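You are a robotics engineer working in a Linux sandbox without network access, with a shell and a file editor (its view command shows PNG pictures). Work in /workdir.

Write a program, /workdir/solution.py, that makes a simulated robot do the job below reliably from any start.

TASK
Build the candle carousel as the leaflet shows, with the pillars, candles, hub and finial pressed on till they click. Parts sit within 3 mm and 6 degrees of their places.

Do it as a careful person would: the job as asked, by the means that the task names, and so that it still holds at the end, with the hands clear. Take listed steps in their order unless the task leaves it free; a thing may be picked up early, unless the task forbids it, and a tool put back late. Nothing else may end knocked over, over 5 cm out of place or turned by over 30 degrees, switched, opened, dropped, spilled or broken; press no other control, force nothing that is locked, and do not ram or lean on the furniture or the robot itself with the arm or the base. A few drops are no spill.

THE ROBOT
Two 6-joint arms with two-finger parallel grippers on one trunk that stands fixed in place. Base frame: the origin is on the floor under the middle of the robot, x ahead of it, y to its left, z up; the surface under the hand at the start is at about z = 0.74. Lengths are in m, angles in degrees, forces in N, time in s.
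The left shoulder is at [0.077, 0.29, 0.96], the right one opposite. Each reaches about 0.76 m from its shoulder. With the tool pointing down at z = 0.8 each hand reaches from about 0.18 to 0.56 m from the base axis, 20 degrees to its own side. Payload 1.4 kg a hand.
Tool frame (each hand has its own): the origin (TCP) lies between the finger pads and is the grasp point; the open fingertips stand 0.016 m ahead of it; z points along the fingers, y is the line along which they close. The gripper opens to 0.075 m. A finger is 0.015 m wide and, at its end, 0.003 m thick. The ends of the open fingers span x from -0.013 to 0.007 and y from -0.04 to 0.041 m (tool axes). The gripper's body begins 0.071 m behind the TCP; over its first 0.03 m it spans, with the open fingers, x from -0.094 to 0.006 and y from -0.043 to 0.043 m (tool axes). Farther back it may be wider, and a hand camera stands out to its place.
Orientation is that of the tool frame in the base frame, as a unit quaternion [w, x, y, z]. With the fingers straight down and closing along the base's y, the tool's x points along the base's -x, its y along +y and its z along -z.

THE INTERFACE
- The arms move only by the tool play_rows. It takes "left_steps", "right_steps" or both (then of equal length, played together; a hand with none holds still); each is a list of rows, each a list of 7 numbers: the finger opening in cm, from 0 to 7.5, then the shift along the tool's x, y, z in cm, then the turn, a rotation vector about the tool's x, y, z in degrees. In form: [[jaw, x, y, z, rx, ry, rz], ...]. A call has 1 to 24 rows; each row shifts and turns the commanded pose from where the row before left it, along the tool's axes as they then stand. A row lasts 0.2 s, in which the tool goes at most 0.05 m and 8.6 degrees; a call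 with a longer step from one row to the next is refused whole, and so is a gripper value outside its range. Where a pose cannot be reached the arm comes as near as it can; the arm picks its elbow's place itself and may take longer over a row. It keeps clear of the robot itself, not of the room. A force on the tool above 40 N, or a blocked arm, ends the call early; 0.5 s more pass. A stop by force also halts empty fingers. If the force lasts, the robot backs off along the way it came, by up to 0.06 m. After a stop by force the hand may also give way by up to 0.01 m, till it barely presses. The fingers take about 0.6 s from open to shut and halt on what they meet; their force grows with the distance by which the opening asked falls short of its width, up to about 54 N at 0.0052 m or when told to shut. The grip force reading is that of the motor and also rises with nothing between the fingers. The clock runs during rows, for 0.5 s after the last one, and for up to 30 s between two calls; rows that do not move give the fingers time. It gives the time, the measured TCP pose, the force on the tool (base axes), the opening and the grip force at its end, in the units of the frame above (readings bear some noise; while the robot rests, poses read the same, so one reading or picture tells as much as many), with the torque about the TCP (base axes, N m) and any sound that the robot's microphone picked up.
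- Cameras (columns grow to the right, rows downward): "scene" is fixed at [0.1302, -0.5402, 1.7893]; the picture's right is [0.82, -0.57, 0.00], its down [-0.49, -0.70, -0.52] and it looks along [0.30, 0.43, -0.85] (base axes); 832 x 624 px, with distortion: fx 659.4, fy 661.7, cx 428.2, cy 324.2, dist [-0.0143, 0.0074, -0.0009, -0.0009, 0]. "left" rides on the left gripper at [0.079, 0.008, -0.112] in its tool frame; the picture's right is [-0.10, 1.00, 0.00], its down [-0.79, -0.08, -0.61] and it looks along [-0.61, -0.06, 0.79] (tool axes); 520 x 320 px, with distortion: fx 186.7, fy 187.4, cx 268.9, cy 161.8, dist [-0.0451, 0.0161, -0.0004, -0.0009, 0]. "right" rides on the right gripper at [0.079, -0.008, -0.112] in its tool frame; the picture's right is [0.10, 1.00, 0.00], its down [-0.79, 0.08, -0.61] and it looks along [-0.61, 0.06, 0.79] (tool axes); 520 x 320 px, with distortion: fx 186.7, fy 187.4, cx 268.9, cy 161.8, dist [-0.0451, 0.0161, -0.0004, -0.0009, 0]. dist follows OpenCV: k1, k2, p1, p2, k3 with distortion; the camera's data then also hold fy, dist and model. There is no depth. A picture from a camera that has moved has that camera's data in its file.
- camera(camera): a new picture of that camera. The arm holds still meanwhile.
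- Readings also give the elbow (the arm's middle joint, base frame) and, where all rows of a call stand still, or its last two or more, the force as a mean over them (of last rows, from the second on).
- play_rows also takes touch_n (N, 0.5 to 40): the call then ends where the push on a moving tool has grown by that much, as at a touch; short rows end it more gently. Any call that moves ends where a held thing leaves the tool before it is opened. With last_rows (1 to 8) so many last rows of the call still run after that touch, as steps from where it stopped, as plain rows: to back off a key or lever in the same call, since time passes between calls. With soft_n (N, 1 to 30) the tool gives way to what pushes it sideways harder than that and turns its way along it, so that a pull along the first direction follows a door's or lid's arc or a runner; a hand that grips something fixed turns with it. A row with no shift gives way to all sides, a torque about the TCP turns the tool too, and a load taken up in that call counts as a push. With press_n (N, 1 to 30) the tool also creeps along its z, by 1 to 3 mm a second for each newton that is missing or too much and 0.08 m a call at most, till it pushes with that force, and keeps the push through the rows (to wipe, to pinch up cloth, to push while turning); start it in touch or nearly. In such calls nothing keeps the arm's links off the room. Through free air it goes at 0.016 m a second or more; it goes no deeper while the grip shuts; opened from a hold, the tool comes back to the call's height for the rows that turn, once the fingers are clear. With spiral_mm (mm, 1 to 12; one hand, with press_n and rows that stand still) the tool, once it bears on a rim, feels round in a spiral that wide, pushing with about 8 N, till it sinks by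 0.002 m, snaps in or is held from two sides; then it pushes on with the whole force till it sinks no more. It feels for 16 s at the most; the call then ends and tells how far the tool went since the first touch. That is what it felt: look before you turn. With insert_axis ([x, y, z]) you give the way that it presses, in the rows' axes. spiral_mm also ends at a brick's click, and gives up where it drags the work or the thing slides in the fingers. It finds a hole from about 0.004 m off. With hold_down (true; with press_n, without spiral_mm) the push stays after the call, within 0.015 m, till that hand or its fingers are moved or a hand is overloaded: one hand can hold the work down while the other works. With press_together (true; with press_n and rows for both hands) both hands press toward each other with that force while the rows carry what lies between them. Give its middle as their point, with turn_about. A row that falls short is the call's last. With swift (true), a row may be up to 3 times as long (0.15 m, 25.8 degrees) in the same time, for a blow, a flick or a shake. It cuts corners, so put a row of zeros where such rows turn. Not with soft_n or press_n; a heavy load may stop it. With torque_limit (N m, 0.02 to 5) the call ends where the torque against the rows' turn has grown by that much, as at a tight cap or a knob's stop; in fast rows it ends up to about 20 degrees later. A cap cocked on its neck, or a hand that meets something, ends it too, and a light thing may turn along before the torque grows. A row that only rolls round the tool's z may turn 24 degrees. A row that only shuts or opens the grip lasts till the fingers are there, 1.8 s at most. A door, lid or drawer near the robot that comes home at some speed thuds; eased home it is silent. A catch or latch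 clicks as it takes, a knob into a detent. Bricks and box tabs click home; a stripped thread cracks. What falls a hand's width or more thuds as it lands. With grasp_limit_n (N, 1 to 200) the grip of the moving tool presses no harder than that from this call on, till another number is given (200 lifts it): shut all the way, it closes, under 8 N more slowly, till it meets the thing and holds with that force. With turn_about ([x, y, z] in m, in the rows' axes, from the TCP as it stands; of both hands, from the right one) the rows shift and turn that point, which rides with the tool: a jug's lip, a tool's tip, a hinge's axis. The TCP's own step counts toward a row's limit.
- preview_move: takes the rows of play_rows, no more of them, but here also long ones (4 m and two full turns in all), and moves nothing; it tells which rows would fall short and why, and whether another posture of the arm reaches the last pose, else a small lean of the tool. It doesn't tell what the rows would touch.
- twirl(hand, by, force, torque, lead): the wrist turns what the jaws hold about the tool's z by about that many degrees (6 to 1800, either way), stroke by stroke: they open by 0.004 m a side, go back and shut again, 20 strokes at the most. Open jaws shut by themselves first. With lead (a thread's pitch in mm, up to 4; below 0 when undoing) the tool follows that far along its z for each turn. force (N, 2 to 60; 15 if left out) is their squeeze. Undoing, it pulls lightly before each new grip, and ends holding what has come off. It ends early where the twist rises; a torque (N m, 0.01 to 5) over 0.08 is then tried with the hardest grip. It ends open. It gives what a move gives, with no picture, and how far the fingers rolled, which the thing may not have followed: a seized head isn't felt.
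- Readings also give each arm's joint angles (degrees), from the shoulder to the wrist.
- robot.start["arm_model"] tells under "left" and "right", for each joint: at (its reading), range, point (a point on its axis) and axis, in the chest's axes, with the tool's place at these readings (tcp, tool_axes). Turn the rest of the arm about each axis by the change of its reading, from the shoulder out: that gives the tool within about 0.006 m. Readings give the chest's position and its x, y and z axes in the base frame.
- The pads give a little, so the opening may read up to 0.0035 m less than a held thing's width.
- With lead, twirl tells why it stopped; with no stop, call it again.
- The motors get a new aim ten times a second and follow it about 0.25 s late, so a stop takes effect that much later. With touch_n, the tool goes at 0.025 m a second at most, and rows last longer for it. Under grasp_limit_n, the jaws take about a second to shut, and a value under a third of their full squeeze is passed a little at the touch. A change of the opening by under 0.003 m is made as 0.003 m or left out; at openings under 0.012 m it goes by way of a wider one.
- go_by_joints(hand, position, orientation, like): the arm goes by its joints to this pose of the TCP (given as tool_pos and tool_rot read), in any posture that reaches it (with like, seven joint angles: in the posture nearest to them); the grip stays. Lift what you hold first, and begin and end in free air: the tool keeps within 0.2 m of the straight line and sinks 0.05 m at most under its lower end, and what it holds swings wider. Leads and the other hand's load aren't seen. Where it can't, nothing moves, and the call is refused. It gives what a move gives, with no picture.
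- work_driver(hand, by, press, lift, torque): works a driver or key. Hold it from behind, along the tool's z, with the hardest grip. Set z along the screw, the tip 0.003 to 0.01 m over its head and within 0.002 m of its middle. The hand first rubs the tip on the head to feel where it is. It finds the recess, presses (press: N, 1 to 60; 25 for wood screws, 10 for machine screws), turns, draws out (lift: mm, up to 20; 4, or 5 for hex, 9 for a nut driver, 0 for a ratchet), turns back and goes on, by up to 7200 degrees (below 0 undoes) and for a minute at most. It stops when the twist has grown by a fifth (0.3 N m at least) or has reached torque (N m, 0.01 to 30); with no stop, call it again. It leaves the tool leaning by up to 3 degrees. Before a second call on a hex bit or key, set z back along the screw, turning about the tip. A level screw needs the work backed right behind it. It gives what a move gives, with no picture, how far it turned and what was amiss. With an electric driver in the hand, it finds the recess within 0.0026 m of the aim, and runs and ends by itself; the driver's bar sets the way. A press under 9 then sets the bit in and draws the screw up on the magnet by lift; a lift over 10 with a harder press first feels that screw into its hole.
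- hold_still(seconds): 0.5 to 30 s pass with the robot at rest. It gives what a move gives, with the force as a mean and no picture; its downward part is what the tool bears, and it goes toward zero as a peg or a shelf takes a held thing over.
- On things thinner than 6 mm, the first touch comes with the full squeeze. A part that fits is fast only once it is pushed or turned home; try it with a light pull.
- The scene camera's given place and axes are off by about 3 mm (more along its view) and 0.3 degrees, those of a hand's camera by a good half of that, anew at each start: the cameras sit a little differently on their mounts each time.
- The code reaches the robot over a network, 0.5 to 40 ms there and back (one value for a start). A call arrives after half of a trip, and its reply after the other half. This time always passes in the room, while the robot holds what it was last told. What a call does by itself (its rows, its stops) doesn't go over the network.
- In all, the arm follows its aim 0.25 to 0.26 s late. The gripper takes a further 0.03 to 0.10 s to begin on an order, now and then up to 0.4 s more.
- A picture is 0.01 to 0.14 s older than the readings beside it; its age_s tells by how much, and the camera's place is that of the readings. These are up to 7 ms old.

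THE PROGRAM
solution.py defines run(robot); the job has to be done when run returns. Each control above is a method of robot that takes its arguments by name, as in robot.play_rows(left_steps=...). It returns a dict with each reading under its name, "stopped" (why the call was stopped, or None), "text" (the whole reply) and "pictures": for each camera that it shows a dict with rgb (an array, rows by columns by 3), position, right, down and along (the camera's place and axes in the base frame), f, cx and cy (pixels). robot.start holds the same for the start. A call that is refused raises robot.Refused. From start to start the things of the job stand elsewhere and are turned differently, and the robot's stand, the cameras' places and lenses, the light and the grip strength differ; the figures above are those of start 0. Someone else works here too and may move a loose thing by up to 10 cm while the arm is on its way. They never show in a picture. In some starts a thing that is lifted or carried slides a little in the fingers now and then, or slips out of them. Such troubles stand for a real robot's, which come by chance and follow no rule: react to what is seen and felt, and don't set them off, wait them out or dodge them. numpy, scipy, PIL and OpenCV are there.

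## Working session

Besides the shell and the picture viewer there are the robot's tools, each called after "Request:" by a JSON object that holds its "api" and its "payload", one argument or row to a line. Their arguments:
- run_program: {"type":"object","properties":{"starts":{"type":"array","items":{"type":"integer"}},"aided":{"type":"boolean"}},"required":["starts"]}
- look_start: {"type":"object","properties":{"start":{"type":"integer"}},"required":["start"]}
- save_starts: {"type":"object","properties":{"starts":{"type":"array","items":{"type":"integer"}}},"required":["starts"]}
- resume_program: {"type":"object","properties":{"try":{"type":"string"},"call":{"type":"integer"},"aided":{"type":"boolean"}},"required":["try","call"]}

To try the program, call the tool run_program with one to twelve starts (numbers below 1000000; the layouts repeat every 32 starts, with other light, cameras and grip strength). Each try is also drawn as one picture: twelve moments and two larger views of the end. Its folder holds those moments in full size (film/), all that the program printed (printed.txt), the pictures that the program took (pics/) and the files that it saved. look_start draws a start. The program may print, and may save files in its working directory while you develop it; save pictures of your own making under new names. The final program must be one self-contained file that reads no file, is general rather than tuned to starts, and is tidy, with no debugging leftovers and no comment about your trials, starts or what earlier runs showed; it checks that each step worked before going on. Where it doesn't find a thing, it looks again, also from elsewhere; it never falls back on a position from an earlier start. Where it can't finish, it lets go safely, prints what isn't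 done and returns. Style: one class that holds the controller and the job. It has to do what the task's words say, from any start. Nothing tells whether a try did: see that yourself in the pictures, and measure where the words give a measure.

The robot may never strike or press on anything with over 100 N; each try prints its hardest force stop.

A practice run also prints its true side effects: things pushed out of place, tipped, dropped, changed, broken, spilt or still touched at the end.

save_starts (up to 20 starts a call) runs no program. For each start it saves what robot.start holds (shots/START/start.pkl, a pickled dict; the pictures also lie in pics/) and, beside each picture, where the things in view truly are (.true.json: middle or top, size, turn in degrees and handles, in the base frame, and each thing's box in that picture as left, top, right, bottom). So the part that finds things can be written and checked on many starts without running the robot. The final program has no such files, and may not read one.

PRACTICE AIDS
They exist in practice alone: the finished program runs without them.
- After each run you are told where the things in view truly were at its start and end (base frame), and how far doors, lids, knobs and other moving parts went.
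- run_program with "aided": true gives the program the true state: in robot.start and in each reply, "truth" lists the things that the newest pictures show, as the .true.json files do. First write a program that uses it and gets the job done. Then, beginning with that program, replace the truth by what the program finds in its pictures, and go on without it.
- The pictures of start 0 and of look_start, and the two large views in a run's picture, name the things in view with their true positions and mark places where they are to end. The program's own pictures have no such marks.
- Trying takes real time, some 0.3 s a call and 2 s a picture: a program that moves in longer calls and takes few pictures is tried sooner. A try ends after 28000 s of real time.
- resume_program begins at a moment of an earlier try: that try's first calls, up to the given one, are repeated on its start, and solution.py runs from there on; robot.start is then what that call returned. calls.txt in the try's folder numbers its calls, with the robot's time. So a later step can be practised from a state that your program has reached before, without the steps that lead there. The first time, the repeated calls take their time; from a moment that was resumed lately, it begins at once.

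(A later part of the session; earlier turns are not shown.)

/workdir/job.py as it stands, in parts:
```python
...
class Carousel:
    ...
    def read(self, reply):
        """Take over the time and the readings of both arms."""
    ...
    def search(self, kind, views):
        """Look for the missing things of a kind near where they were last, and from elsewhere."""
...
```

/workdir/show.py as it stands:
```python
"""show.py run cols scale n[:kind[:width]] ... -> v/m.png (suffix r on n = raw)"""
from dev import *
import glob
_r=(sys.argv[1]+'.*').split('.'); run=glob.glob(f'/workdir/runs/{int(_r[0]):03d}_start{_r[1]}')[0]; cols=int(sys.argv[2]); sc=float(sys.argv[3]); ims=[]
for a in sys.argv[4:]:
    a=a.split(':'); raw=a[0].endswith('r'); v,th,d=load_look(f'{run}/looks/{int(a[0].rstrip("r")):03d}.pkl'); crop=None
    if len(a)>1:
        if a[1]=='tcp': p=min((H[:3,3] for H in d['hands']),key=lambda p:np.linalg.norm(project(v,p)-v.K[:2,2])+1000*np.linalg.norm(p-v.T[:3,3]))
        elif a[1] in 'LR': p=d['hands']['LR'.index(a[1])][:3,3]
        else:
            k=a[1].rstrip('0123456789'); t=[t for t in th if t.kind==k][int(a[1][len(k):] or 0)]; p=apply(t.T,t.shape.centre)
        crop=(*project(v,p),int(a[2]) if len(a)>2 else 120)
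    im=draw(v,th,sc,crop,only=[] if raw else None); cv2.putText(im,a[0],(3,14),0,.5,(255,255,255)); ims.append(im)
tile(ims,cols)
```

Request:
{"api": "run_program", "payload": {
  "starts": [101,105,102,104],
  "aided": true
}}

```text
start 101: the program ran to its end; ended at 181 s after 112 calls; force stops 0; side effects: carousel stand on the floor; picture: runs/057_start101/film.png
truly, at the start (base frame, m): carousel base middle [0.455, -0.012, 0.756], turned -86.0 degrees; turntable middle [0.364, -0.455, 0.83], turned -136.0 degrees; fir tree middle [0.227, 0.08, 0.771], turned 156.0 degrees; fir tree middle [0.432, -0.332, 0.771], turned 83.0 degrees; fir tree middle [0.448, -0.412, 0.771], turned -9.0 degrees; three-armed yoke middle [0.575, -0.266, 0.752], turned 85.0 degrees; vane middle [0.35, 0.402, 0.751], turned 79.0 degrees; vane middle [0.248, 0.428, 0.754], turned -80.0 degrees; vane middle [0.34, 0.215, 0.767], turned 0.0 degrees; vane middle [0.593, 0.361, 0.747], turned -86.0 degrees; vane middle [0.49, 0.29, 0.767], turned 0.0 degrees; vane middle [0.54, 0.179, 0.747], turned 6.0 degrees; pillar middle [0.352, -0.186, 0.825], turned -91.0 degrees; candle middle [0.297, -0.185, 0.783], turned -91.0 degrees; pillar middle [0.351, -0.238, 0.825], turned -91.0 degrees; candle middle [0.296, -0.237, 0.783], turned -91.0 degrees
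truly, at the end (base frame, m): carousel base middle [0.455, -0.012, 0.756], turned -86.0 degrees; turntable middle [0.455, -0.012, 0.844], turned -155.0 degrees; fir tree middle [0.227, 0.08, 0.771], turned 156.0 degrees; fir tree middle [0.448, -0.412, 0.771], turned -9.0 degrees; three-armed yoke middle [0.549, -0.12, 0.752], turned 105.0 degrees; vane middle [0.35, 0.402, 0.751], turned 79.0 degrees; vane middle [0.248, 0.428, 0.754], turned -80.0 degrees; vane middle [0.34, 0.215, 0.767], turned 0.0 degrees; vane middle [0.593, 0.361, 0.747], turned -86.0 degrees; vane middle [0.49, 0.29, 0.767], turned 0.0 degrees; vane middle [0.63, 0.107, 0.747], turned 102.0 degrees; pillar middle [0.352, -0.186, 0.825], turned -91.0 degrees; candle middle [0.297, -0.185, 0.783], turned -91.0 degrees; pillar middle [0.351, -0.238, 0.825], turned -91.0 degrees; candle middle [0.296, -0.237, 0.783], turned -91.0 degrees; pillar middle [0.35, -0.29, 0.825], turned -91.0 degrees
HALT ('STEP', 'tree')
real 149s robot 181s clicks 0

start 105: the program ran to its end; ended at 370 s after 151 calls; force stops 0; side effects: none; picture: runs/057_start105/film.png
truly, at the start (base frame, m): carousel base middle [0.514, 0.035, 0.756], turned -95.0 degrees; turntable middle [0.413, -0.467, 0.838], turned -63.0 degrees; fir tree middle [0.568, -0.164, 0.771], turned 24.0 degrees; fir tree middle [0.304, -0.32, 0.751], turned 176.0 degrees; fir tree middle [0.614, -0.175, 0.771], turned -170.0 degrees; three-armed yoke middle [0.629, -0.374, 0.752], turned -6.0 degrees; vane middle [0.451, 0.411, 0.767], turned -3.0 degrees; vane middle [0.447, 0.336, 0.767], turned -3.0 degrees; vane middle [0.351, 0.272, 0.747], turned 107.0 degrees; vane middle [0.647, 0.469, 0.747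], turned 14.0 degrees; vane middle [0.484, 0.544, 0.747], turned -63.0 degrees; vane middle [0.656, 0.246, 0.747], turned -159.0 degrees; pillar middle [0.457, -0.153, 0.825], turned -98.0 degrees; candle middle [0.403, -0.146, 0.783], turned -98.0 degrees; pillar middle [0.451, -0.205, 0.825], turned -98.0 degrees; candle middle [0.396, -0.198, 0.783], turned -98.0 degrees
truly, at the end (base frame, m): carousel base middle [0.514, 0.035, 0.756], turned -95.0 degrees; turntable middle [0.513, 0.035, 0.844], turned -141.0 degrees; fir tree middle [0.568, -0.164, 0.771], turned 24.0 degrees; fir tree middle [0.304, -0.32, 0.751], turned 176.0 degrees; fir tree middle [0.614, -0.175, 0.771], turned -170.0 degrees; three-armed yoke middle [0.629, -0.374, 0.752], turned -6.0 degrees; vane middle [0.451, 0.411, 0.767], turned -3.0 degrees; vane middle [0.447, 0.336, 0.767], turned -3.0 degrees; vane middle [0.357, 0.274, 0.747], turned 112.0 degrees; vane middle [0.397, 0.12, 0.752], turned -101.0 degrees; vane middle [0.484, 0.544, 0.747], turned -63.0 degrees; vane middle [0.581, 0.3, 0.747], turned -86.0 degrees; pillar middle [0.457, -0.153, 0.825], turned -98.0 degrees; candle middle [0.403, -0.146, 0.783], turned -98.0 degrees; pillar middle [0.451, -0.205, 0.825], turned -98.0 degrees; candle middle [0.396, -0.198, 0.783], turned -98.0 degrees
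HALT ('STEP', 'tree')
real 305s robot 370s clicks 0

start 102: the program ran to its end; ended at 246 s after 142 calls; force stops 0; side effects: none; picture: runs/057_start102/film.png
truly, at the start (base frame, m): carousel base middle [0.409, 0.116, 0.756], turned -88.0 degrees; turntable middle [0.249, -0.38, 0.83], turned -160.0 degrees; fir tree middle [0.424, -0.086, 0.771], turned 173.0 degrees; fir tree middle [0.52, -0.143, 0.771], turned -56.0 degrees; fir tree middle [0.212, -0.134, 0.771], turned -46.0 degrees; three-armed yoke middle [0.515, -0.316, 0.752], turned 64.0 degrees; vane middle [0.34, 0.465, 0.767], turned 0.0 degrees; vane middle [0.222, 0.13, 0.747], turned -95.0 degrees; vane middle [0.363, 0.384, 0.755], turned 38.0 degrees; vane middle [0.49, 0.465, 0.767], turned 0.0 degrees; vane middle [0.402, 0.579, 0.747], turned 156.0 degrees; vane middle [0.566, 0.284, 0.747], turned -8.0 degrees; pillar middle [0.373, -0.078, 0.825], turned -90.0 degrees; candle middle [0.318, -0.078, 0.783], turned -90.0 degrees; pillar middle [0.373, -0.13, 0.825], turned -90.0 degrees; candle middle [0.318, -0.13, 0.783], turned -90.0 degrees
truly, at the end (base frame, m): carousel base middle [0.409, 0.116, 0.756], turned -88.0 degrees; turntable middle [0.409, 0.116, 0.844], turned -43.0 degrees; fir tree middle [0.424, -0.086, 0.771], turned 173.0 degrees; fir tree middle [0.52, -0.143, 0.771], turned -56.0 degrees; fir tree middle [0.212, -0.134, 0.771], turned -46.0 degrees; three-armed yoke middle [0.515, -0.316, 0.752], turned 64.0 degrees; vane middle [0.34, 0.465, 0.767], turned 0.0 degrees; vane middle [0.602, 0.434, 0.747], turned 98.0 degrees; vane middle [0.363, 0.384, 0.755], turned 38.0 degrees; vane middle [0.49, 0.465, 0.767],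 turned 0.0 degrees; vane middle [0.402, 0.579, 0.747], turned 156.0 degrees; vane middle [0.527, 0.26, 0.747], turned 32.0 degrees; pillar middle [0.373, -0.078, 0.825], turned -90.0 degrees; candle middle [0.318, -0.078, 0.783], turned -90.0 degrees; pillar middle [0.373, -0.13, 0.825], turned -90.0 degrees; candle middle [0.318, -0.13, 0.783], turned -90.0 degrees
HALT ('STEP', 'tree')
real 191s robot 246s clicks 0

start 104: the program ran to its end; ended at 167 s after 80 calls; force stops 0; side effects: none; picture: runs/057_start104/film.png
truly, at the start (base frame, m): carousel base middle [0.409, 0.11, 0.756], turned -87.0 degrees; turntable middle [0.362, -0.447, 0.83], turned -131.0 degrees; fir tree middle [0.215, -0.084, 0.771], turned -114.0 degrees; fir tree middle [0.212, -0.282, 0.771], turned 27.0 degrees; fir tree middle [0.451, -0.139, 0.771], turned 135.0 degrees; three-armed yoke middle [0.587, -0.309, 0.752], turned -16.0 degrees; vane middle [0.415, 0.561, 0.747], turned -106.0 degrees; vane middle [0.34, 0.39, 0.767], turned 0.0 degrees; vane middle [0.34, 0.315, 0.767], turned 0.0 degrees; vane middle [0.203, 0.335, 0.744], turned -66.0 degrees; vane middle [0.577, 0.485, 0.747], turned 65.0 degrees; vane middle [0.631, 0.295, 0.747], turned 43.0 degrees; pillar middle [0.38, -0.099, 0.825], turned -87.0 degrees; candle middle [0.325, -0.103, 0.783], turned -87.0 degrees; pillar middle [0.383, -0.151, 0.825], turned -87.0 degrees; candle middle [0.328, -0.154, 0.783], turned -87.0 degrees
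truly, at the end (base frame, m): carousel base middle [0.409, 0.11, 0.756], turned -87.0 degrees; turntable middle [0.409, 0.11, 0.844], turned -57.0 degrees; fir tree middle [0.212, -0.282, 0.771], turned 27.0 degrees; fir tree middle [0.451, -0.139, 0.771], turned 135.0 degrees; three-armed yoke middle [0.587, -0.309, 0.752], turned -16.0 degrees; vane middle [0.415, 0.561, 0.747], turned -106.0 degrees; vane middle [0.34, 0.39, 0.767], turned 0.0 degrees; vane middle [0.34, 0.315, 0.767], turned 0.0 degrees; vane middle [0.203, 0.335, 0.744], turned -66.0 degrees; vane middle [0.509, 0.297, 0.747], turned -37.0 degrees; vane middle [0.649, 0.28, 0.747], turned 61.0 degrees; pillar middle [0.38, -0.099, 0.825], turned -87.0 degrees; candle middle [0.325, -0.103, 0.783], turned -87.0 degrees; pillar middle [0.383, -0.151, 0.825], turned -87.0 degrees; candle middle [0.328, -0.154, 0.783], turned -87.0 degrees; pillar middle [0.386, -0.203, 0.825], turned -87.0 degrees
HALT ('STEP', 'tree')
real 153s robot 167s clicks 0
```

```bash
cd /workdir; grep -v "LOOK\|CHECKPOINT" runs/057_start101/log.txt | cut -c1-260 | tail -50; for s in 105 102 104; do echo == $s; grep "CATCH\|caught\|WHY\|TROUBLE\|WAIT\|shut\|gentle" runs/057_start$s/log.txt | cut -c1-330; done
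```

```text
[84]    STEP turntable
[84]    SIGHT turntable 0.72 new [ 236.1 -442.9  801.4] False 
[84]    DOUBT block 0.02/110 -0.79 0.84 [ 274.4 -392.   740. ]
[84]    MOVE turntable right cost 8.9 from [ 236.2 -443.   801.2] to table [ 581.7 -436.6  741.5] grip [  0.   0. 100.] [1.  0.  0.2]    [0. 1. 0.]
[98]    DOUBT leaflet 0.59/79 0.01 0.02 [647.1  52.6 740.9]
[98]    DOUBT turntable 0.91/237 0.86 0.99 [ 236.  -443.1  800.5]
[98]    SIGHT turntable 1.14 was 0.91 [ 236.  -443.1  800.3] False [ 0.   0.  -0.2]
[98]    confirm turntable 0.91/237 True [-0.2 -0.1 -0.9] [28.1  5.5 -9. ]
[102]    DOUBT turntable 0.02/251 -0.41 1.00 [ 236.  -443.1  800.3]
[102]    SIGHT turntable 0.85 was 0.02 [ 232.1 -398.2  800.8] False [-3.9 44.9  0.5]
[102]    DOUBT hub 0.45/62 0.16 0.28 [190.6 169.5 740. ]
[102]    DOUBT candle 0.51/49 0.17 0.82 [ 289.7 -286.9  746.2]
[102]    confirm turntable 0.02/251 True [-3.9 45.   0.4] [ 28.8   2.4 -21.1]
[112]    shut 14.3 14.2 [0.2 0.  0.4]
[113]    load 0.69/222
[121]    load 0.58/280
[128]    RELEASED turntable 0.30/224 [-9.2  1.1 -4.3] tilt 3.4
[128]    DOUBT turntable 0.30/224 -0.10 0.55 [ 573.  -442.   741.4]
[128]    DOUBT vane 0.00/12 0.00 0.00 [693.4 175.  773.9]

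[128]    STEP turntable
[128]    DOUBT turntable 0.10/105 0.29 0.57 [ 573.5 -441.7  741.4]
[128]    SIGHT turntable 0.76 was 0.10 [ 579.5 -434.2  740.9] False [ 6.   7.5 -0.5]
[128]    MOVE turntable right cost 0.9 from [ 579.6 -434.1  740.8] to base [449.7  -9.4 744.4] grip [  0.   0. 123.] [ 0.8  0.  -0.6]    [0. 1. 0.]
[135]    DOUBT turntable 0.83/281 0.64 0.78 [ 579.7 -434.5  740.6]
[135]    SIGHT turntable 0.94 was 0.83 [ 579.3 -434.5  741. ] False [-0.4  0.1  0.4]
[135]    confirm turntable 0.83/281 True [ 0.2 -0.5 -0.2] [-0.1 -0.2 -0.5]
[140]    shut 14.1 16.2 [ 1.2  0.  -0.5]
[141]    load 0.81/261
[146]    load 0.21/209
[146]    SLID? 44 0.25/55 0.27/59
[146]    DOUBT yoke 0.00/246 -1.00 1.00 [ 587.6 -264.5  739.9]
[146]    SIGHT yoke 0.86 was 0.00 [ 560.5 -112.2  740. ] False [-27.1 152.2   0.1]
[149]    load 0.18/218
[149]    SLID? 39 0.18/39 0.29/68
[153]    load 0.13/221
[153]    SLID? 29 0.21/49 0.57/118
[153]    SLID [ 9.8 -1.5 43.8] [-28.9  -1.7 -32.4]
[158]    load 0.52/214
[161]    load 0.52/223
[177]    down 21 1.7,1.1,3.0/0.0 1.8,0.8,3.2/0.0 1.4,0.8,3.3/0.0 -0.5,-1.1,1.7/0.0 -0.3,-1.3,0.6/0.0 -0.2,-1.3,0.6/0.0 -0.6,-2.2,-0.1/0.6 -0.9,-2.0,-0.1/0.6 -0.6,-1.8,-3.9/1.2 -0.8,-2.0,-4.4/0.6 -0.5,-2.2,-5.9/1.2 -0.5,-1.9,-6.1/0.6 -0.4,-1.6,-6.2/1.2 -0.6,-1.
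[177]    home [-0.5 -1.6 13.5] [-0.8  1.5  0.3] soft 5.9
[179]    push 2 [ 0.9 -0.6  0.5] 0
[181]    high 13.9
[181]    pick turntable [0. 0. 0. 0. 0. 0.] 0 0 59
[181]    pick turntable [0. 0. 0. 0. 0. 0.] 0 0 17
[181]    RELEASED turntable 0.91/228 [-0.1  0.1  0.2] tilt 0.2

[181]    STEP tree
== 105
[0]    CATCH [650.3 383.8 751.9] rate 2.1 cost 1.6 due 20.4 left [ 0.7  0.2 -0.7] [0.2 0.8 0.5]
[12]    caught up [22.7  5.8 -0.4] [647.7 410.9 751.5] lead 8.3
[12] WHY lowest 26.0 slack [ 1.3 10.  -1.8] [-58.9   6.  -60.2] table [ 6.  35.9 40. ] [([0.468, 0.339, 0.74], [2.4, 15.8, 40.0])] [681.3 401.1 759.8] [0.44, 0.5, -0.75] [-0.75, 0.66, -0.0]
[12]    TROUBLE the vane has crept out of the jaws' way
[76]    WAIT [616.  550.6 752.2] cost 2.1 due 146.4
[76]    CATCH [624.5 566.4 752.4] rate 2.3 cost 3.8 due 145.0 left [ 0.5  0.8 -0.4] [-0.8  0.6  0.2]
[127]    caught up [17.6  7.8  1.2] [671.  601.7 753.5] lead 7.6
[127] WHY lowest 32.3 slack [ 2.5 12.9  0.1] [-58.9   9.4 -60.4] table [ 7.  37.8 40. ] [] [649.2 564.5 761.4] [0.63, 0.09, -0.77] [-0.13, 0.99, 0.01]
[127]    TROUBLE the vane has crept out of the jaws' way
[127]    CATCH [597.8 515.2 752.9] rate 2.2 cost 0.6 due 159.2 left [ 0.7  0.4 -0.5] [-0.2  0.9  0.5]
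[148]    caught up [-0.8 -0.5 -0.1] [609.8 550.8 752.8] lead 7.4
[160]    gentle 9.7
[162]    shut 9.0 0.0 [-2.1 -0.5 -0.8]
[182]    CATCH [438.4 506.3 752.9] rate 2.1 cost 3.9 due 203.3 left [ 0.  -0.3  1. ] [-0.5 -0.8 -0.2]
[195]    caught up [-0.7  0.   1.3] [404.5 501.5 754.1] lead 7.3
[204]    gentle 13.3
[206]    shut 9.1 0.0 [ 0.  -0.5  1.7]
[207]    TROUBLE there is no place for the vane
[226]    TROUBLE there is no place for the vane
[239]    TROUBLE there is no place for the vane
[250]    TROUBLE there is no place for the vane
[262]    TROUBLE there is no place for the vane
[340]    shut 14.2 14.2 [ 0.6 -0.7  0.2]
== 102
[93]    shut 17.6 18.6 [-0.9  0.3 -0.5]
[131]    shut 9.0 9.8 [-0.8  0.4 -0.3]
[170]    gentle 9.2
[172]    shut 8.8 9.8 [-1.4  0.4  0.2]
[207]    shut 14.2 14.2 [-0.6  0.1  0.1]
== 104
[0]    CATCH [657.6 433.1 751.9] rate 2.2 cost 2.5 due 21.3 left [-0.4  0.1 -0.9] [ 0.6 -0.7 -0.3]
[14]    caught up [-0.2  0.3 -0.5] [628.2 426.  751.4] lead 7.5
[24]    gentle 9.4
[26]    shut 9.1 0.0 [-0.3 -0.8  1. ]
[145]    shut 7.2 7.4 [-0.4  0.4 -0.5]
```

View /workdir/runs/057_start101/film.png

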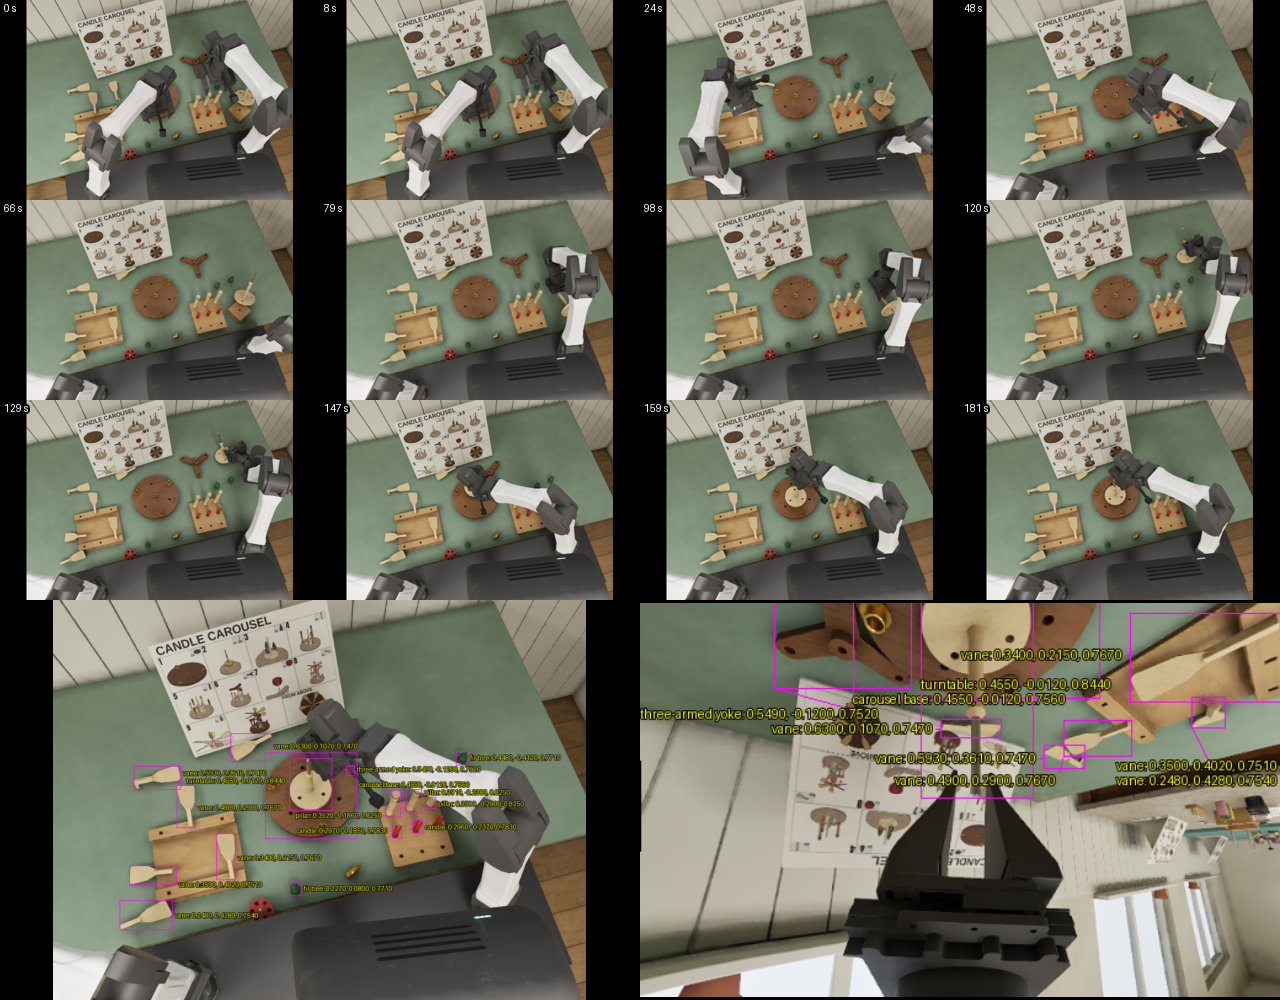

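```bash
cd /workdir; export OMP_NUM_THREADS=1; grep -v "CHECKPOINT" runs/057_start101/log.txt | cut -c1-240 | grep -n "turntable\|LOOK\|HELD\|play\|TROUBLE" | head -60
```

```text
3:[0] LOOK 1 scene moved [0. 0. 0. 0. 0. 0.] 0.00s 
7:[0]    SIGHT turntable 0.73 new [ 319.8 -433.8  741.7] False 
29:[17] LOOK 3 scene moved [ 0.8 -0.3  0.2  0.   0.   0. ] 0.67s vane 0.03/72
36:[24] LOOK 4 left moved [-2.3  4.2  1.9 -0.5  0.7  1.5] 0.73s vane 0.26/34 vane 0.06/63
41:[27] LOOK 5 left moved [-2.6 -0.7 -1.5  0.1 -0.3  0.2] 0.38s vane 0.42/65
44:[30] LOOK 6 left moved [ 0.9 -2.   0.6 -0.3 -0.1 -0.3] 0.20s 
45:[35] LOOK 7 left moved [-2.1  1.3 -1.2 -0.1  0.  -0. ] 0.80s vane 0.04/109
48:[43] LOOK 8 right moved [-4.2  1.3 -1.  -0.2  1.2 -0.8] 0.82s fing 0.54/95
49:[48] LOOK 9 right moved [-1.1 -1.3 -1.6 -0.4  0.2 -0.1] 1.61s vane 0.33/29
52:[52] LOOK 10 right moved [ 0.6  2.3 -0.4  0.6 -0.1  0.1] 0.50s leaf 0.49/67
54:[57] LOOK 11 right moved [-1.7  0.5 -1.3  0.2  0.2  0. ] 0.27s 
56:[60]    STEP turntable
57:[60] LOOK 12 scene moved [ 0.   0.4 -0.2 -0.  -0.  -0. ] 0.65s 
59:[60]    MOVE turntable right cost 0.7 from [ 320.  -434.6  741.1] to base [449.6  -9.4 744.3] grip [  0.   0. 100.] [-0.5  0.  -0.9]    [0. 1. 0.]
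60:[74] LOOK 14 right moved [ 0.1 -1.8  1.5 -0.4 -0.2 -0.3] 0.45s 
61:[74]    DOUBT turntable 0.58/102 0.62 0.71 [ 320.  -434.7  740.9]
62:[74]    SIGHT turntable 0.76 was 0.58 [ 320.3 -436.1  740.9] False [ 0.3 -1.4 -0. ]
63:[74]    confirm turntable 0.58/102 True [ 0.  -0.2 -0.2] [-0.  0.  0.]
64:[77]  play r 9  at [ 348.5 -443.2  814.8] w 30.1 heard: thud, thud, thud
65:[77] LOOK 15 right moved [-2.1  1.1 -0.5  0.3  0.4  0.4] 0.55s bloc 0.00/51 tree 0.54/111 turn 0.03/200 fing 0.51/34
67:[84]    TROUBLE the jaws missed the turntable
69:[84]    STEP turntable
70:[84] LOOK 16 scene moved [ 0.2  0.1 -0.1 -0.   0.  -0. ] 1.50s bloc 0.02/110
71:[84]    SIGHT turntable 0.72 new [ 236.1 -442.9  801.4] False 
73:[84]    MOVE turntable right cost 8.9 from [ 236.2 -443.   801.2] to table [ 581.7 -436.6  741.5] grip [  0.   0. 100.] [1.  0.  0.2]    [0. 1. 0.]
74:[98] LOOK 17 right moved [ 0.1  0.4 -0.6  0.2 -0.  -0. ] 0.66s 
76:[98]    DOUBT turntable 0.91/237 0.86 0.99 [ 236.  -443.1  800.5]
77:[98]    SIGHT turntable 1.14 was 0.91 [ 236.  -443.1  800.3] False [ 0.   0.  -0.2]
78:[98]    confirm turntable 0.91/237 True [-0.2 -0.1 -0.9] [28.1  5.5 -9. ]
79:[102] LOOK 18 right moved [-0.9  0.8 -1.4  0.6  0.2 -0. ] 0.78s hub 0.45/62 cand 0.51/49 turn 0.02/251
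80:[102]    DOUBT turntable 0.02/251 -0.41 1.00 [ 236.  -443.1  800.3]
81:[102]    SIGHT turntable 0.85 was 0.02 [ 232.1 -398.2  800.8] False [-3.9 44.9  0.5]
84:[102]    confirm turntable 0.02/251 True [-3.9 45.   0.4] [ 28.8   2.4 -21.1]
85:[107] LOOK 19 right moved [0.2 0.9 0.5 0.2 0.  0.2] 0.45s cand 0.19/16 fing 0.24/86
87:[113] LOOK 20 right moved [-0.3 -0.1 -0.6  0.1 -0.3  0. ] 0.58s turn 0.69/222
89:[121] LOOK 21 right moved [ 0.9 -1.   0.7 -0.7  0.1 -0.2] 0.40s turn 0.58/280
91:[121] LOOK 22 scene moved [ 0.3 -0.1  0.   0.   0.   0. ] 0.96s turn 0.54/122
92:[128] LOOK 23 right moved [-0.   0.7  0.6 -0.   0.1  0.1] 0.41s turn 0.30/224
93:[128]    RELEASED turntable 0.30/224 [-9.2  1.1 -4.3] tilt 3.4
94:[128]    DOUBT turntable 0.30/224 -0.10 0.55 [ 573.  -442.   741.4]
97:[128]    STEP turntable
98:[128] LOOK 24 scene moved [ 0.2  0.  -0.  -0.   0.  -0. ] 0.77s turn 0.10/105
99:[128]    DOUBT turntable 0.10/105 0.29 0.57 [ 573.5 -441.7  741.4]
100:[128]    SIGHT turntable 0.76 was 0.10 [ 579.5 -434.2  740.9] False [ 6.   7.5 -0.5]
101:[128]    MOVE turntable right cost 0.9 from [ 579.6 -434.1  740.8] to base [449.7  -9.4 744.4] grip [  0.   0. 123.] [ 0.8  0.  -0.6]    [0. 1. 0.]
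102:[135] LOOK 25 right moved [ 0.3  1.4 -0.7  0.1  0.   0.2] 0.31s 
103:[135]    DOUBT turntable 0.83/281 0.64 0.78 [ 579.7 -434.5  740.6]
104:[135]    SIGHT turntable 0.94 was 0.83 [ 579.3 -434.5  741. ] False [-0.4  0.1  0.4]
105:[135]    confirm turntable 0.83/281 True [ 0.2 -0.5 -0.2] [-0.1 -0.2 -0.5]
106:[138] LOOK 26 right moved [-0.1 -0.1 -0.3  0.1  0.   0.1] 0.46s leaf 0.55/144
108:[141] LOOK 27 right moved [-0.5 -0.  -0.5  0.   0.2  0.1] 0.46s turn 0.81/261
110:[146] LOOK 28 right moved [ 1.7 -0.3 -0.9 -0.1  0.  -0.1] 0.87s yoke 0.00/245 turn 0.21/209
113:[146] LOOK 29 scene moved [ 0.2  0.   0.  -0.   0.  -0. ] 0.74s yoke 0.00/246 turn 0.07/65
116:[149] LOOK 30 right moved [ 0.6 -1.2  0.4 -0.3 -0.4 -0.3] 0.81s turn 0.18/218
119:[149] LOOK 31 scene moved [ 0.1  0.1 -0.  -0.   0.  -0. ] 1.55s turn 0.43/70
120:[153] LOOK 32 right moved [ 0.2 -0.6 -0.  -0.  -0.1  0. ] 0.43s turn 0.13/221
123:[153] LOOK 32 right moved [ 0.1 -0.1 -0.   0.   0.   0. ] 0.92s turn 0.56/218
125:[153] LOOK 33 scene moved [ 0.2  0.   0.  -0.   0.  -0. ] 1.16s 
126:[158] LOOK 34 right moved [-1.   1.4 -1.2 -0.  -0.   0.1] 0.43s turn 0.52/214
128:[158] LOOK 35 scene moved [ 0.2  0.   0.  -0.   0.  -0. ] 1.13s 
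```

```bash
cd /workdir; export OMP_NUM_THREADS=1; python3 show.py 57.101 2 1.3 12:turntable:260 14 15 16:turntable:260 17 18 2>&1 | tail -3; ls runs/057_start101/film
```

```text
    k=a[1].rstrip('0123456789'); t=[t for t in th if t.kind==k][int(a[1][len(k):] or 0)]; p=apply(t.T,t.shape.centre)
                                   ~~~~~~~~~~~~~~~~~~~~~~~~~~~~^^^^^^^^^^^^^^^^^^^^^^^^^
IndexError: list index out of range
00_0s.png
01_8s.png
02_24s.png
03_48s.png
04_66s.png
05_79s.png
06_98s.png
07_120s.png
08_129s.png
09_147s.png
10_159s.png
11_181s.png
```

View /workdir/v/m.png

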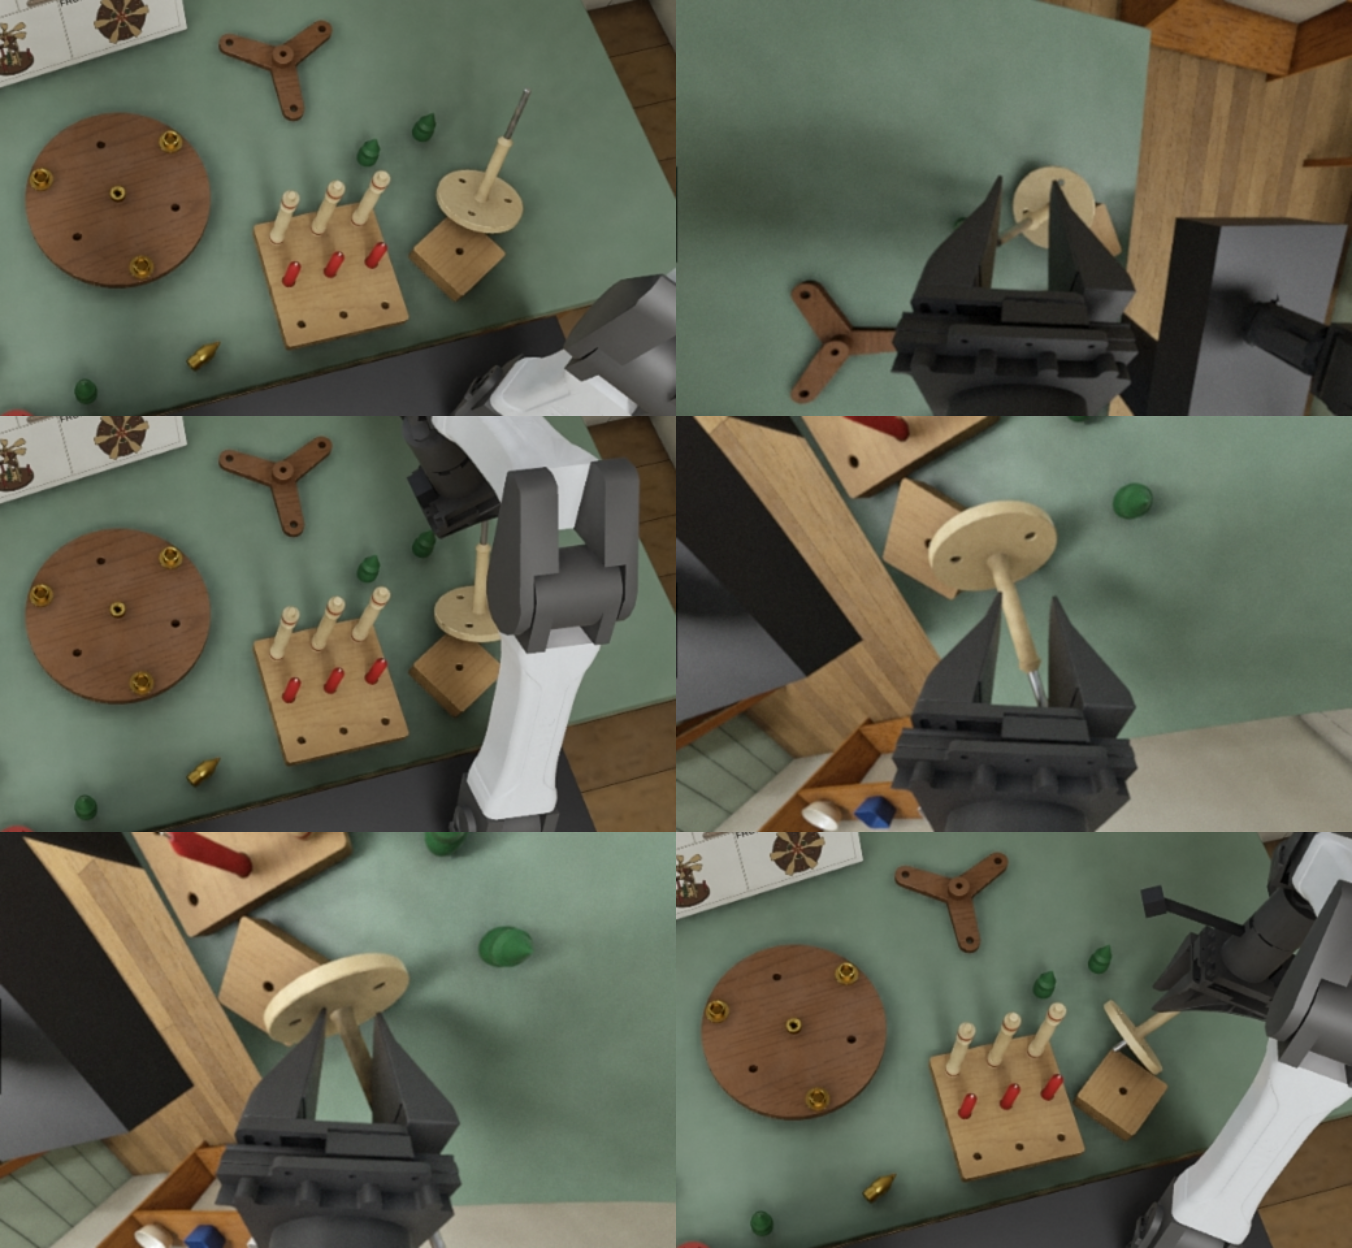

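```bash
cd /workdir; export OMP_NUM_THREADS=1; python3 show.py 57.101 2 1.3 12:turntable:260 14 15 17 18 19 2>&1 | tail -3
```

```text
(no output)
```

View /workdir/v/m.png

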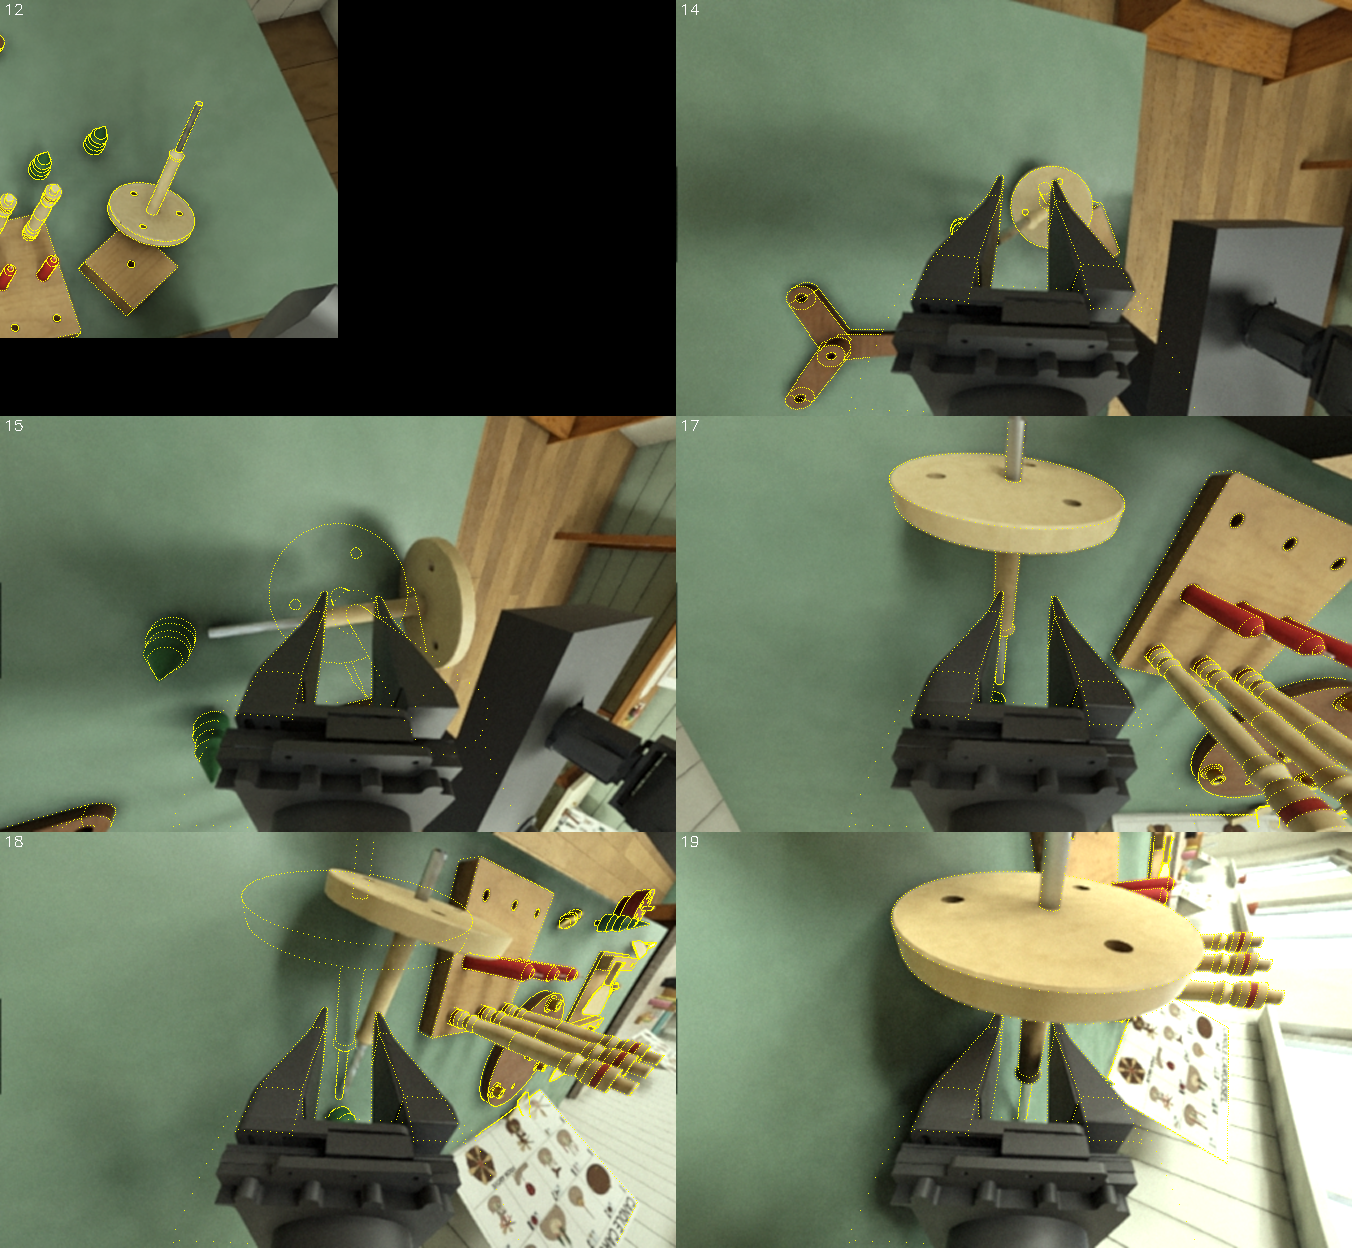

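```bash
cd /workdir; python3 - <<'E'
import glob,re,collections
import numpy as np
rows=collections.defaultdict(list)
for f in sorted(glob.glob('runs/0[45]*/log.txt')):
    if int(f[5:8])<47: continue
    L=open(f).read().split('\n'); last=None
    for i,l in enumerate(L):
        m=re.search(r'confirm (\w+) ([\d.]+)/(\d+) (\w+)',l)
        if m: last=(m.group(1),float(m.group(2)),int(m.group(3)),f[5:-8],l[:6]); 
        if 'STEP' in l: last=None
        if last and '  shut ' in l:
            bad='missed' in ' '.join(L[i:i+3])
            rows[last[0]].append((last[1],last[2],bad,last[3],last[4])); last=None
        elif last and 'TROUBLE' in l and 'otherwise' not in l:
            rows[last[0]].append((last[1],last[2],True,last[3],last[4]+l[-30:])); last=None
for k,v in rows.items():
    a=np.array([x[0] for x in v]); print(k,len(v),'pct',np.percentile(a,[2,5,10,25,50]).round(2),'bad:',[(x[0],x[1],x[3],x[4]) for x in v if x[2]])
print(sorted((x[0],x[1],x[3]) for x in rows['turntable'])[:14])
E
grep -h "DOUBT turntable\|SIGHT turntable" -r runs/05[0-5]*/log.txt | grep "was" | awk '{ $1=""; print}' | grep -v "False \[ *-\?[0-2]\.[0-9]* *-\?[0-2]\.[0-9]* " | head -20
```

```text
vane 385 pct [0.03 0.22 0.66 0.76 0.85] bad: [(0.86, 112, '047_start4', '[77]  '), (0.76, 182, '049_start19', '[1029]g keeps the jaws from the vane'), (0.92, 54, '049_start25', '[805] OUBLE the left arm was stopped'), (0.93, 46, '049_start25', '[862] g keeps the jaws from the vane'), (0.92, 46, '049_start25', '[919] OUBLE the left arm was stopped'), (0.85, 46, '049_start25', '[925] g keeps the jaws from the vane'), (0.93, 67, '049_start25', '[935] g keeps the jaws from the vane'), (0.94, 48, '049_start25', '[982] OUBLE the left arm was stopped'), (0.94, 46, '049_start25', '[1092]g keeps the jaws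 from the vane'), (0.86, 55, '049_start25', '[1128]g keeps the jaws from the vane'), (0.0, 111, '050_start0', '[1170]'), (0.06, 132, '050_start0', '[1199]'), (0.03, 130, '050_start19', '[1379]'), (0.0, 165, '050_start27', '[1528]g keeps the jaws from the vane'), (0.01, 126, '050_start27', '[1540]g keeps the jaws from the vane'), (0.08, 147, '050_start27', '[1626]g keeps the jaws from the vane'), (0.0, 171, '050_start27', '[1676]g keeps the jaws from the vane'), (0.0, 137, '050_start27', '[1802]g keeps the jaws from the vane'), (0.02, 183, '050_start27', '[1819]g keeps the jaws from the vane'), (0.9, 95, '052_start67', '[1686]'), (0.92, 66, '052_start67', '[1711]'), (0.91, 55, '052_start69', '[910] g keeps the jaws from the vane'), (0.91, 94, '052_start73', '[986] '), (0.71, 128, '052_start73', '[1077]g keeps the jaws from the vane'), (0.84, 61, '052_start73', '[1113]'), (0.85, 77, '052_start76', '[797] g keeps the jaws from the vane'), (0.75, 37, '053_start19', '[738] OUBLE the left arm was stopped'), (0.72, 96, '053_start19', '[1104]g keeps the jaws from the vane'), (0.93, 25, '053_start25', '[1027]'), (0.9, 28, '053_start41', '[818] OUBLE the left arm was stopped'), (0.77, 37, '053_start80', '[780] '), (0.74, 39, '053_start80', '[863] '), (0.0, 95, '053_start89', '[991] ')]
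tree 166 pct [0.15 0.33 0.51 0.67 0.73] bad: [(0.23, 40, '049_start20', '[821] '), (0.07, 20, '053_start21', '[270] '), (0.0, 0, '053_start21', '[453] '), (0.11, 12, '053_start21', '[483] ')]
turntable 64 pct [0.1  0.32 0.6  0.8  0.85] bad: [(0.43, 154, '052_start69', '[125] '), (0.2, 142, '052_start69', '[168] '), (0.37, 156, '052_start69', '[191] '), (0.31, 160, '052_start69', '[232] '), (0.07, 147, '052_start73', '[86]  '), (0.58, 102, '057_start101', '[74]  ')]
pillar 133 pct [0.67 0.69 0.72 0.77 0.81] bad: []
candle 141 pct [0.39 0.54 0.63 0.72 0.77] bad: [(0.01, 70, '050_start27', '[1275]keeps the jaws from the candle')]
yoke 53 pct [0.79 0.84 0.85 0.89 0.92] bad: []
hub 46 pct [0.62 0.62 0.64 0.69 0.79] bad: []
finial 63 pct [0.58 0.64 0.7  0.8  0.88] bad: [(0.86, 36, '053_start19', '[1328]keeps the jaws from the finial')]
[(0.02, 251, '057_start101'), (0.07, 147, '052_start73'), (0.2, 142, '052_start69'), (0.31, 160, '052_start69'), (0.37, 156, '052_start69'), (0.43, 154, '052_start69'), (0.58, 102, '057_start101'), (0.65, 157, '052_start70'), (0.65, 204, '053_start19'), (0.66, 157, '050_start28'), (0.67, 147, '050_start29'), (0.68, 222, '050_start19'), (0.72, 140, '052_start68'), (0.72, 255, '055_start25')]
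 SIGHT turntable 0.89 was 0.58 [ 348.5 -339. 741.3] False [8.9 5.9 1.4]
 SIGHT turntable 1.14 was 0.00 [ 456.9 -485.9 740.8] False [ 51.3 -74.1 1.2]
 SIGHT turntable 1.05 was 0.00 [ 364.6 -535.8 741.4] False [-49.9 -67.1 1.6]
```

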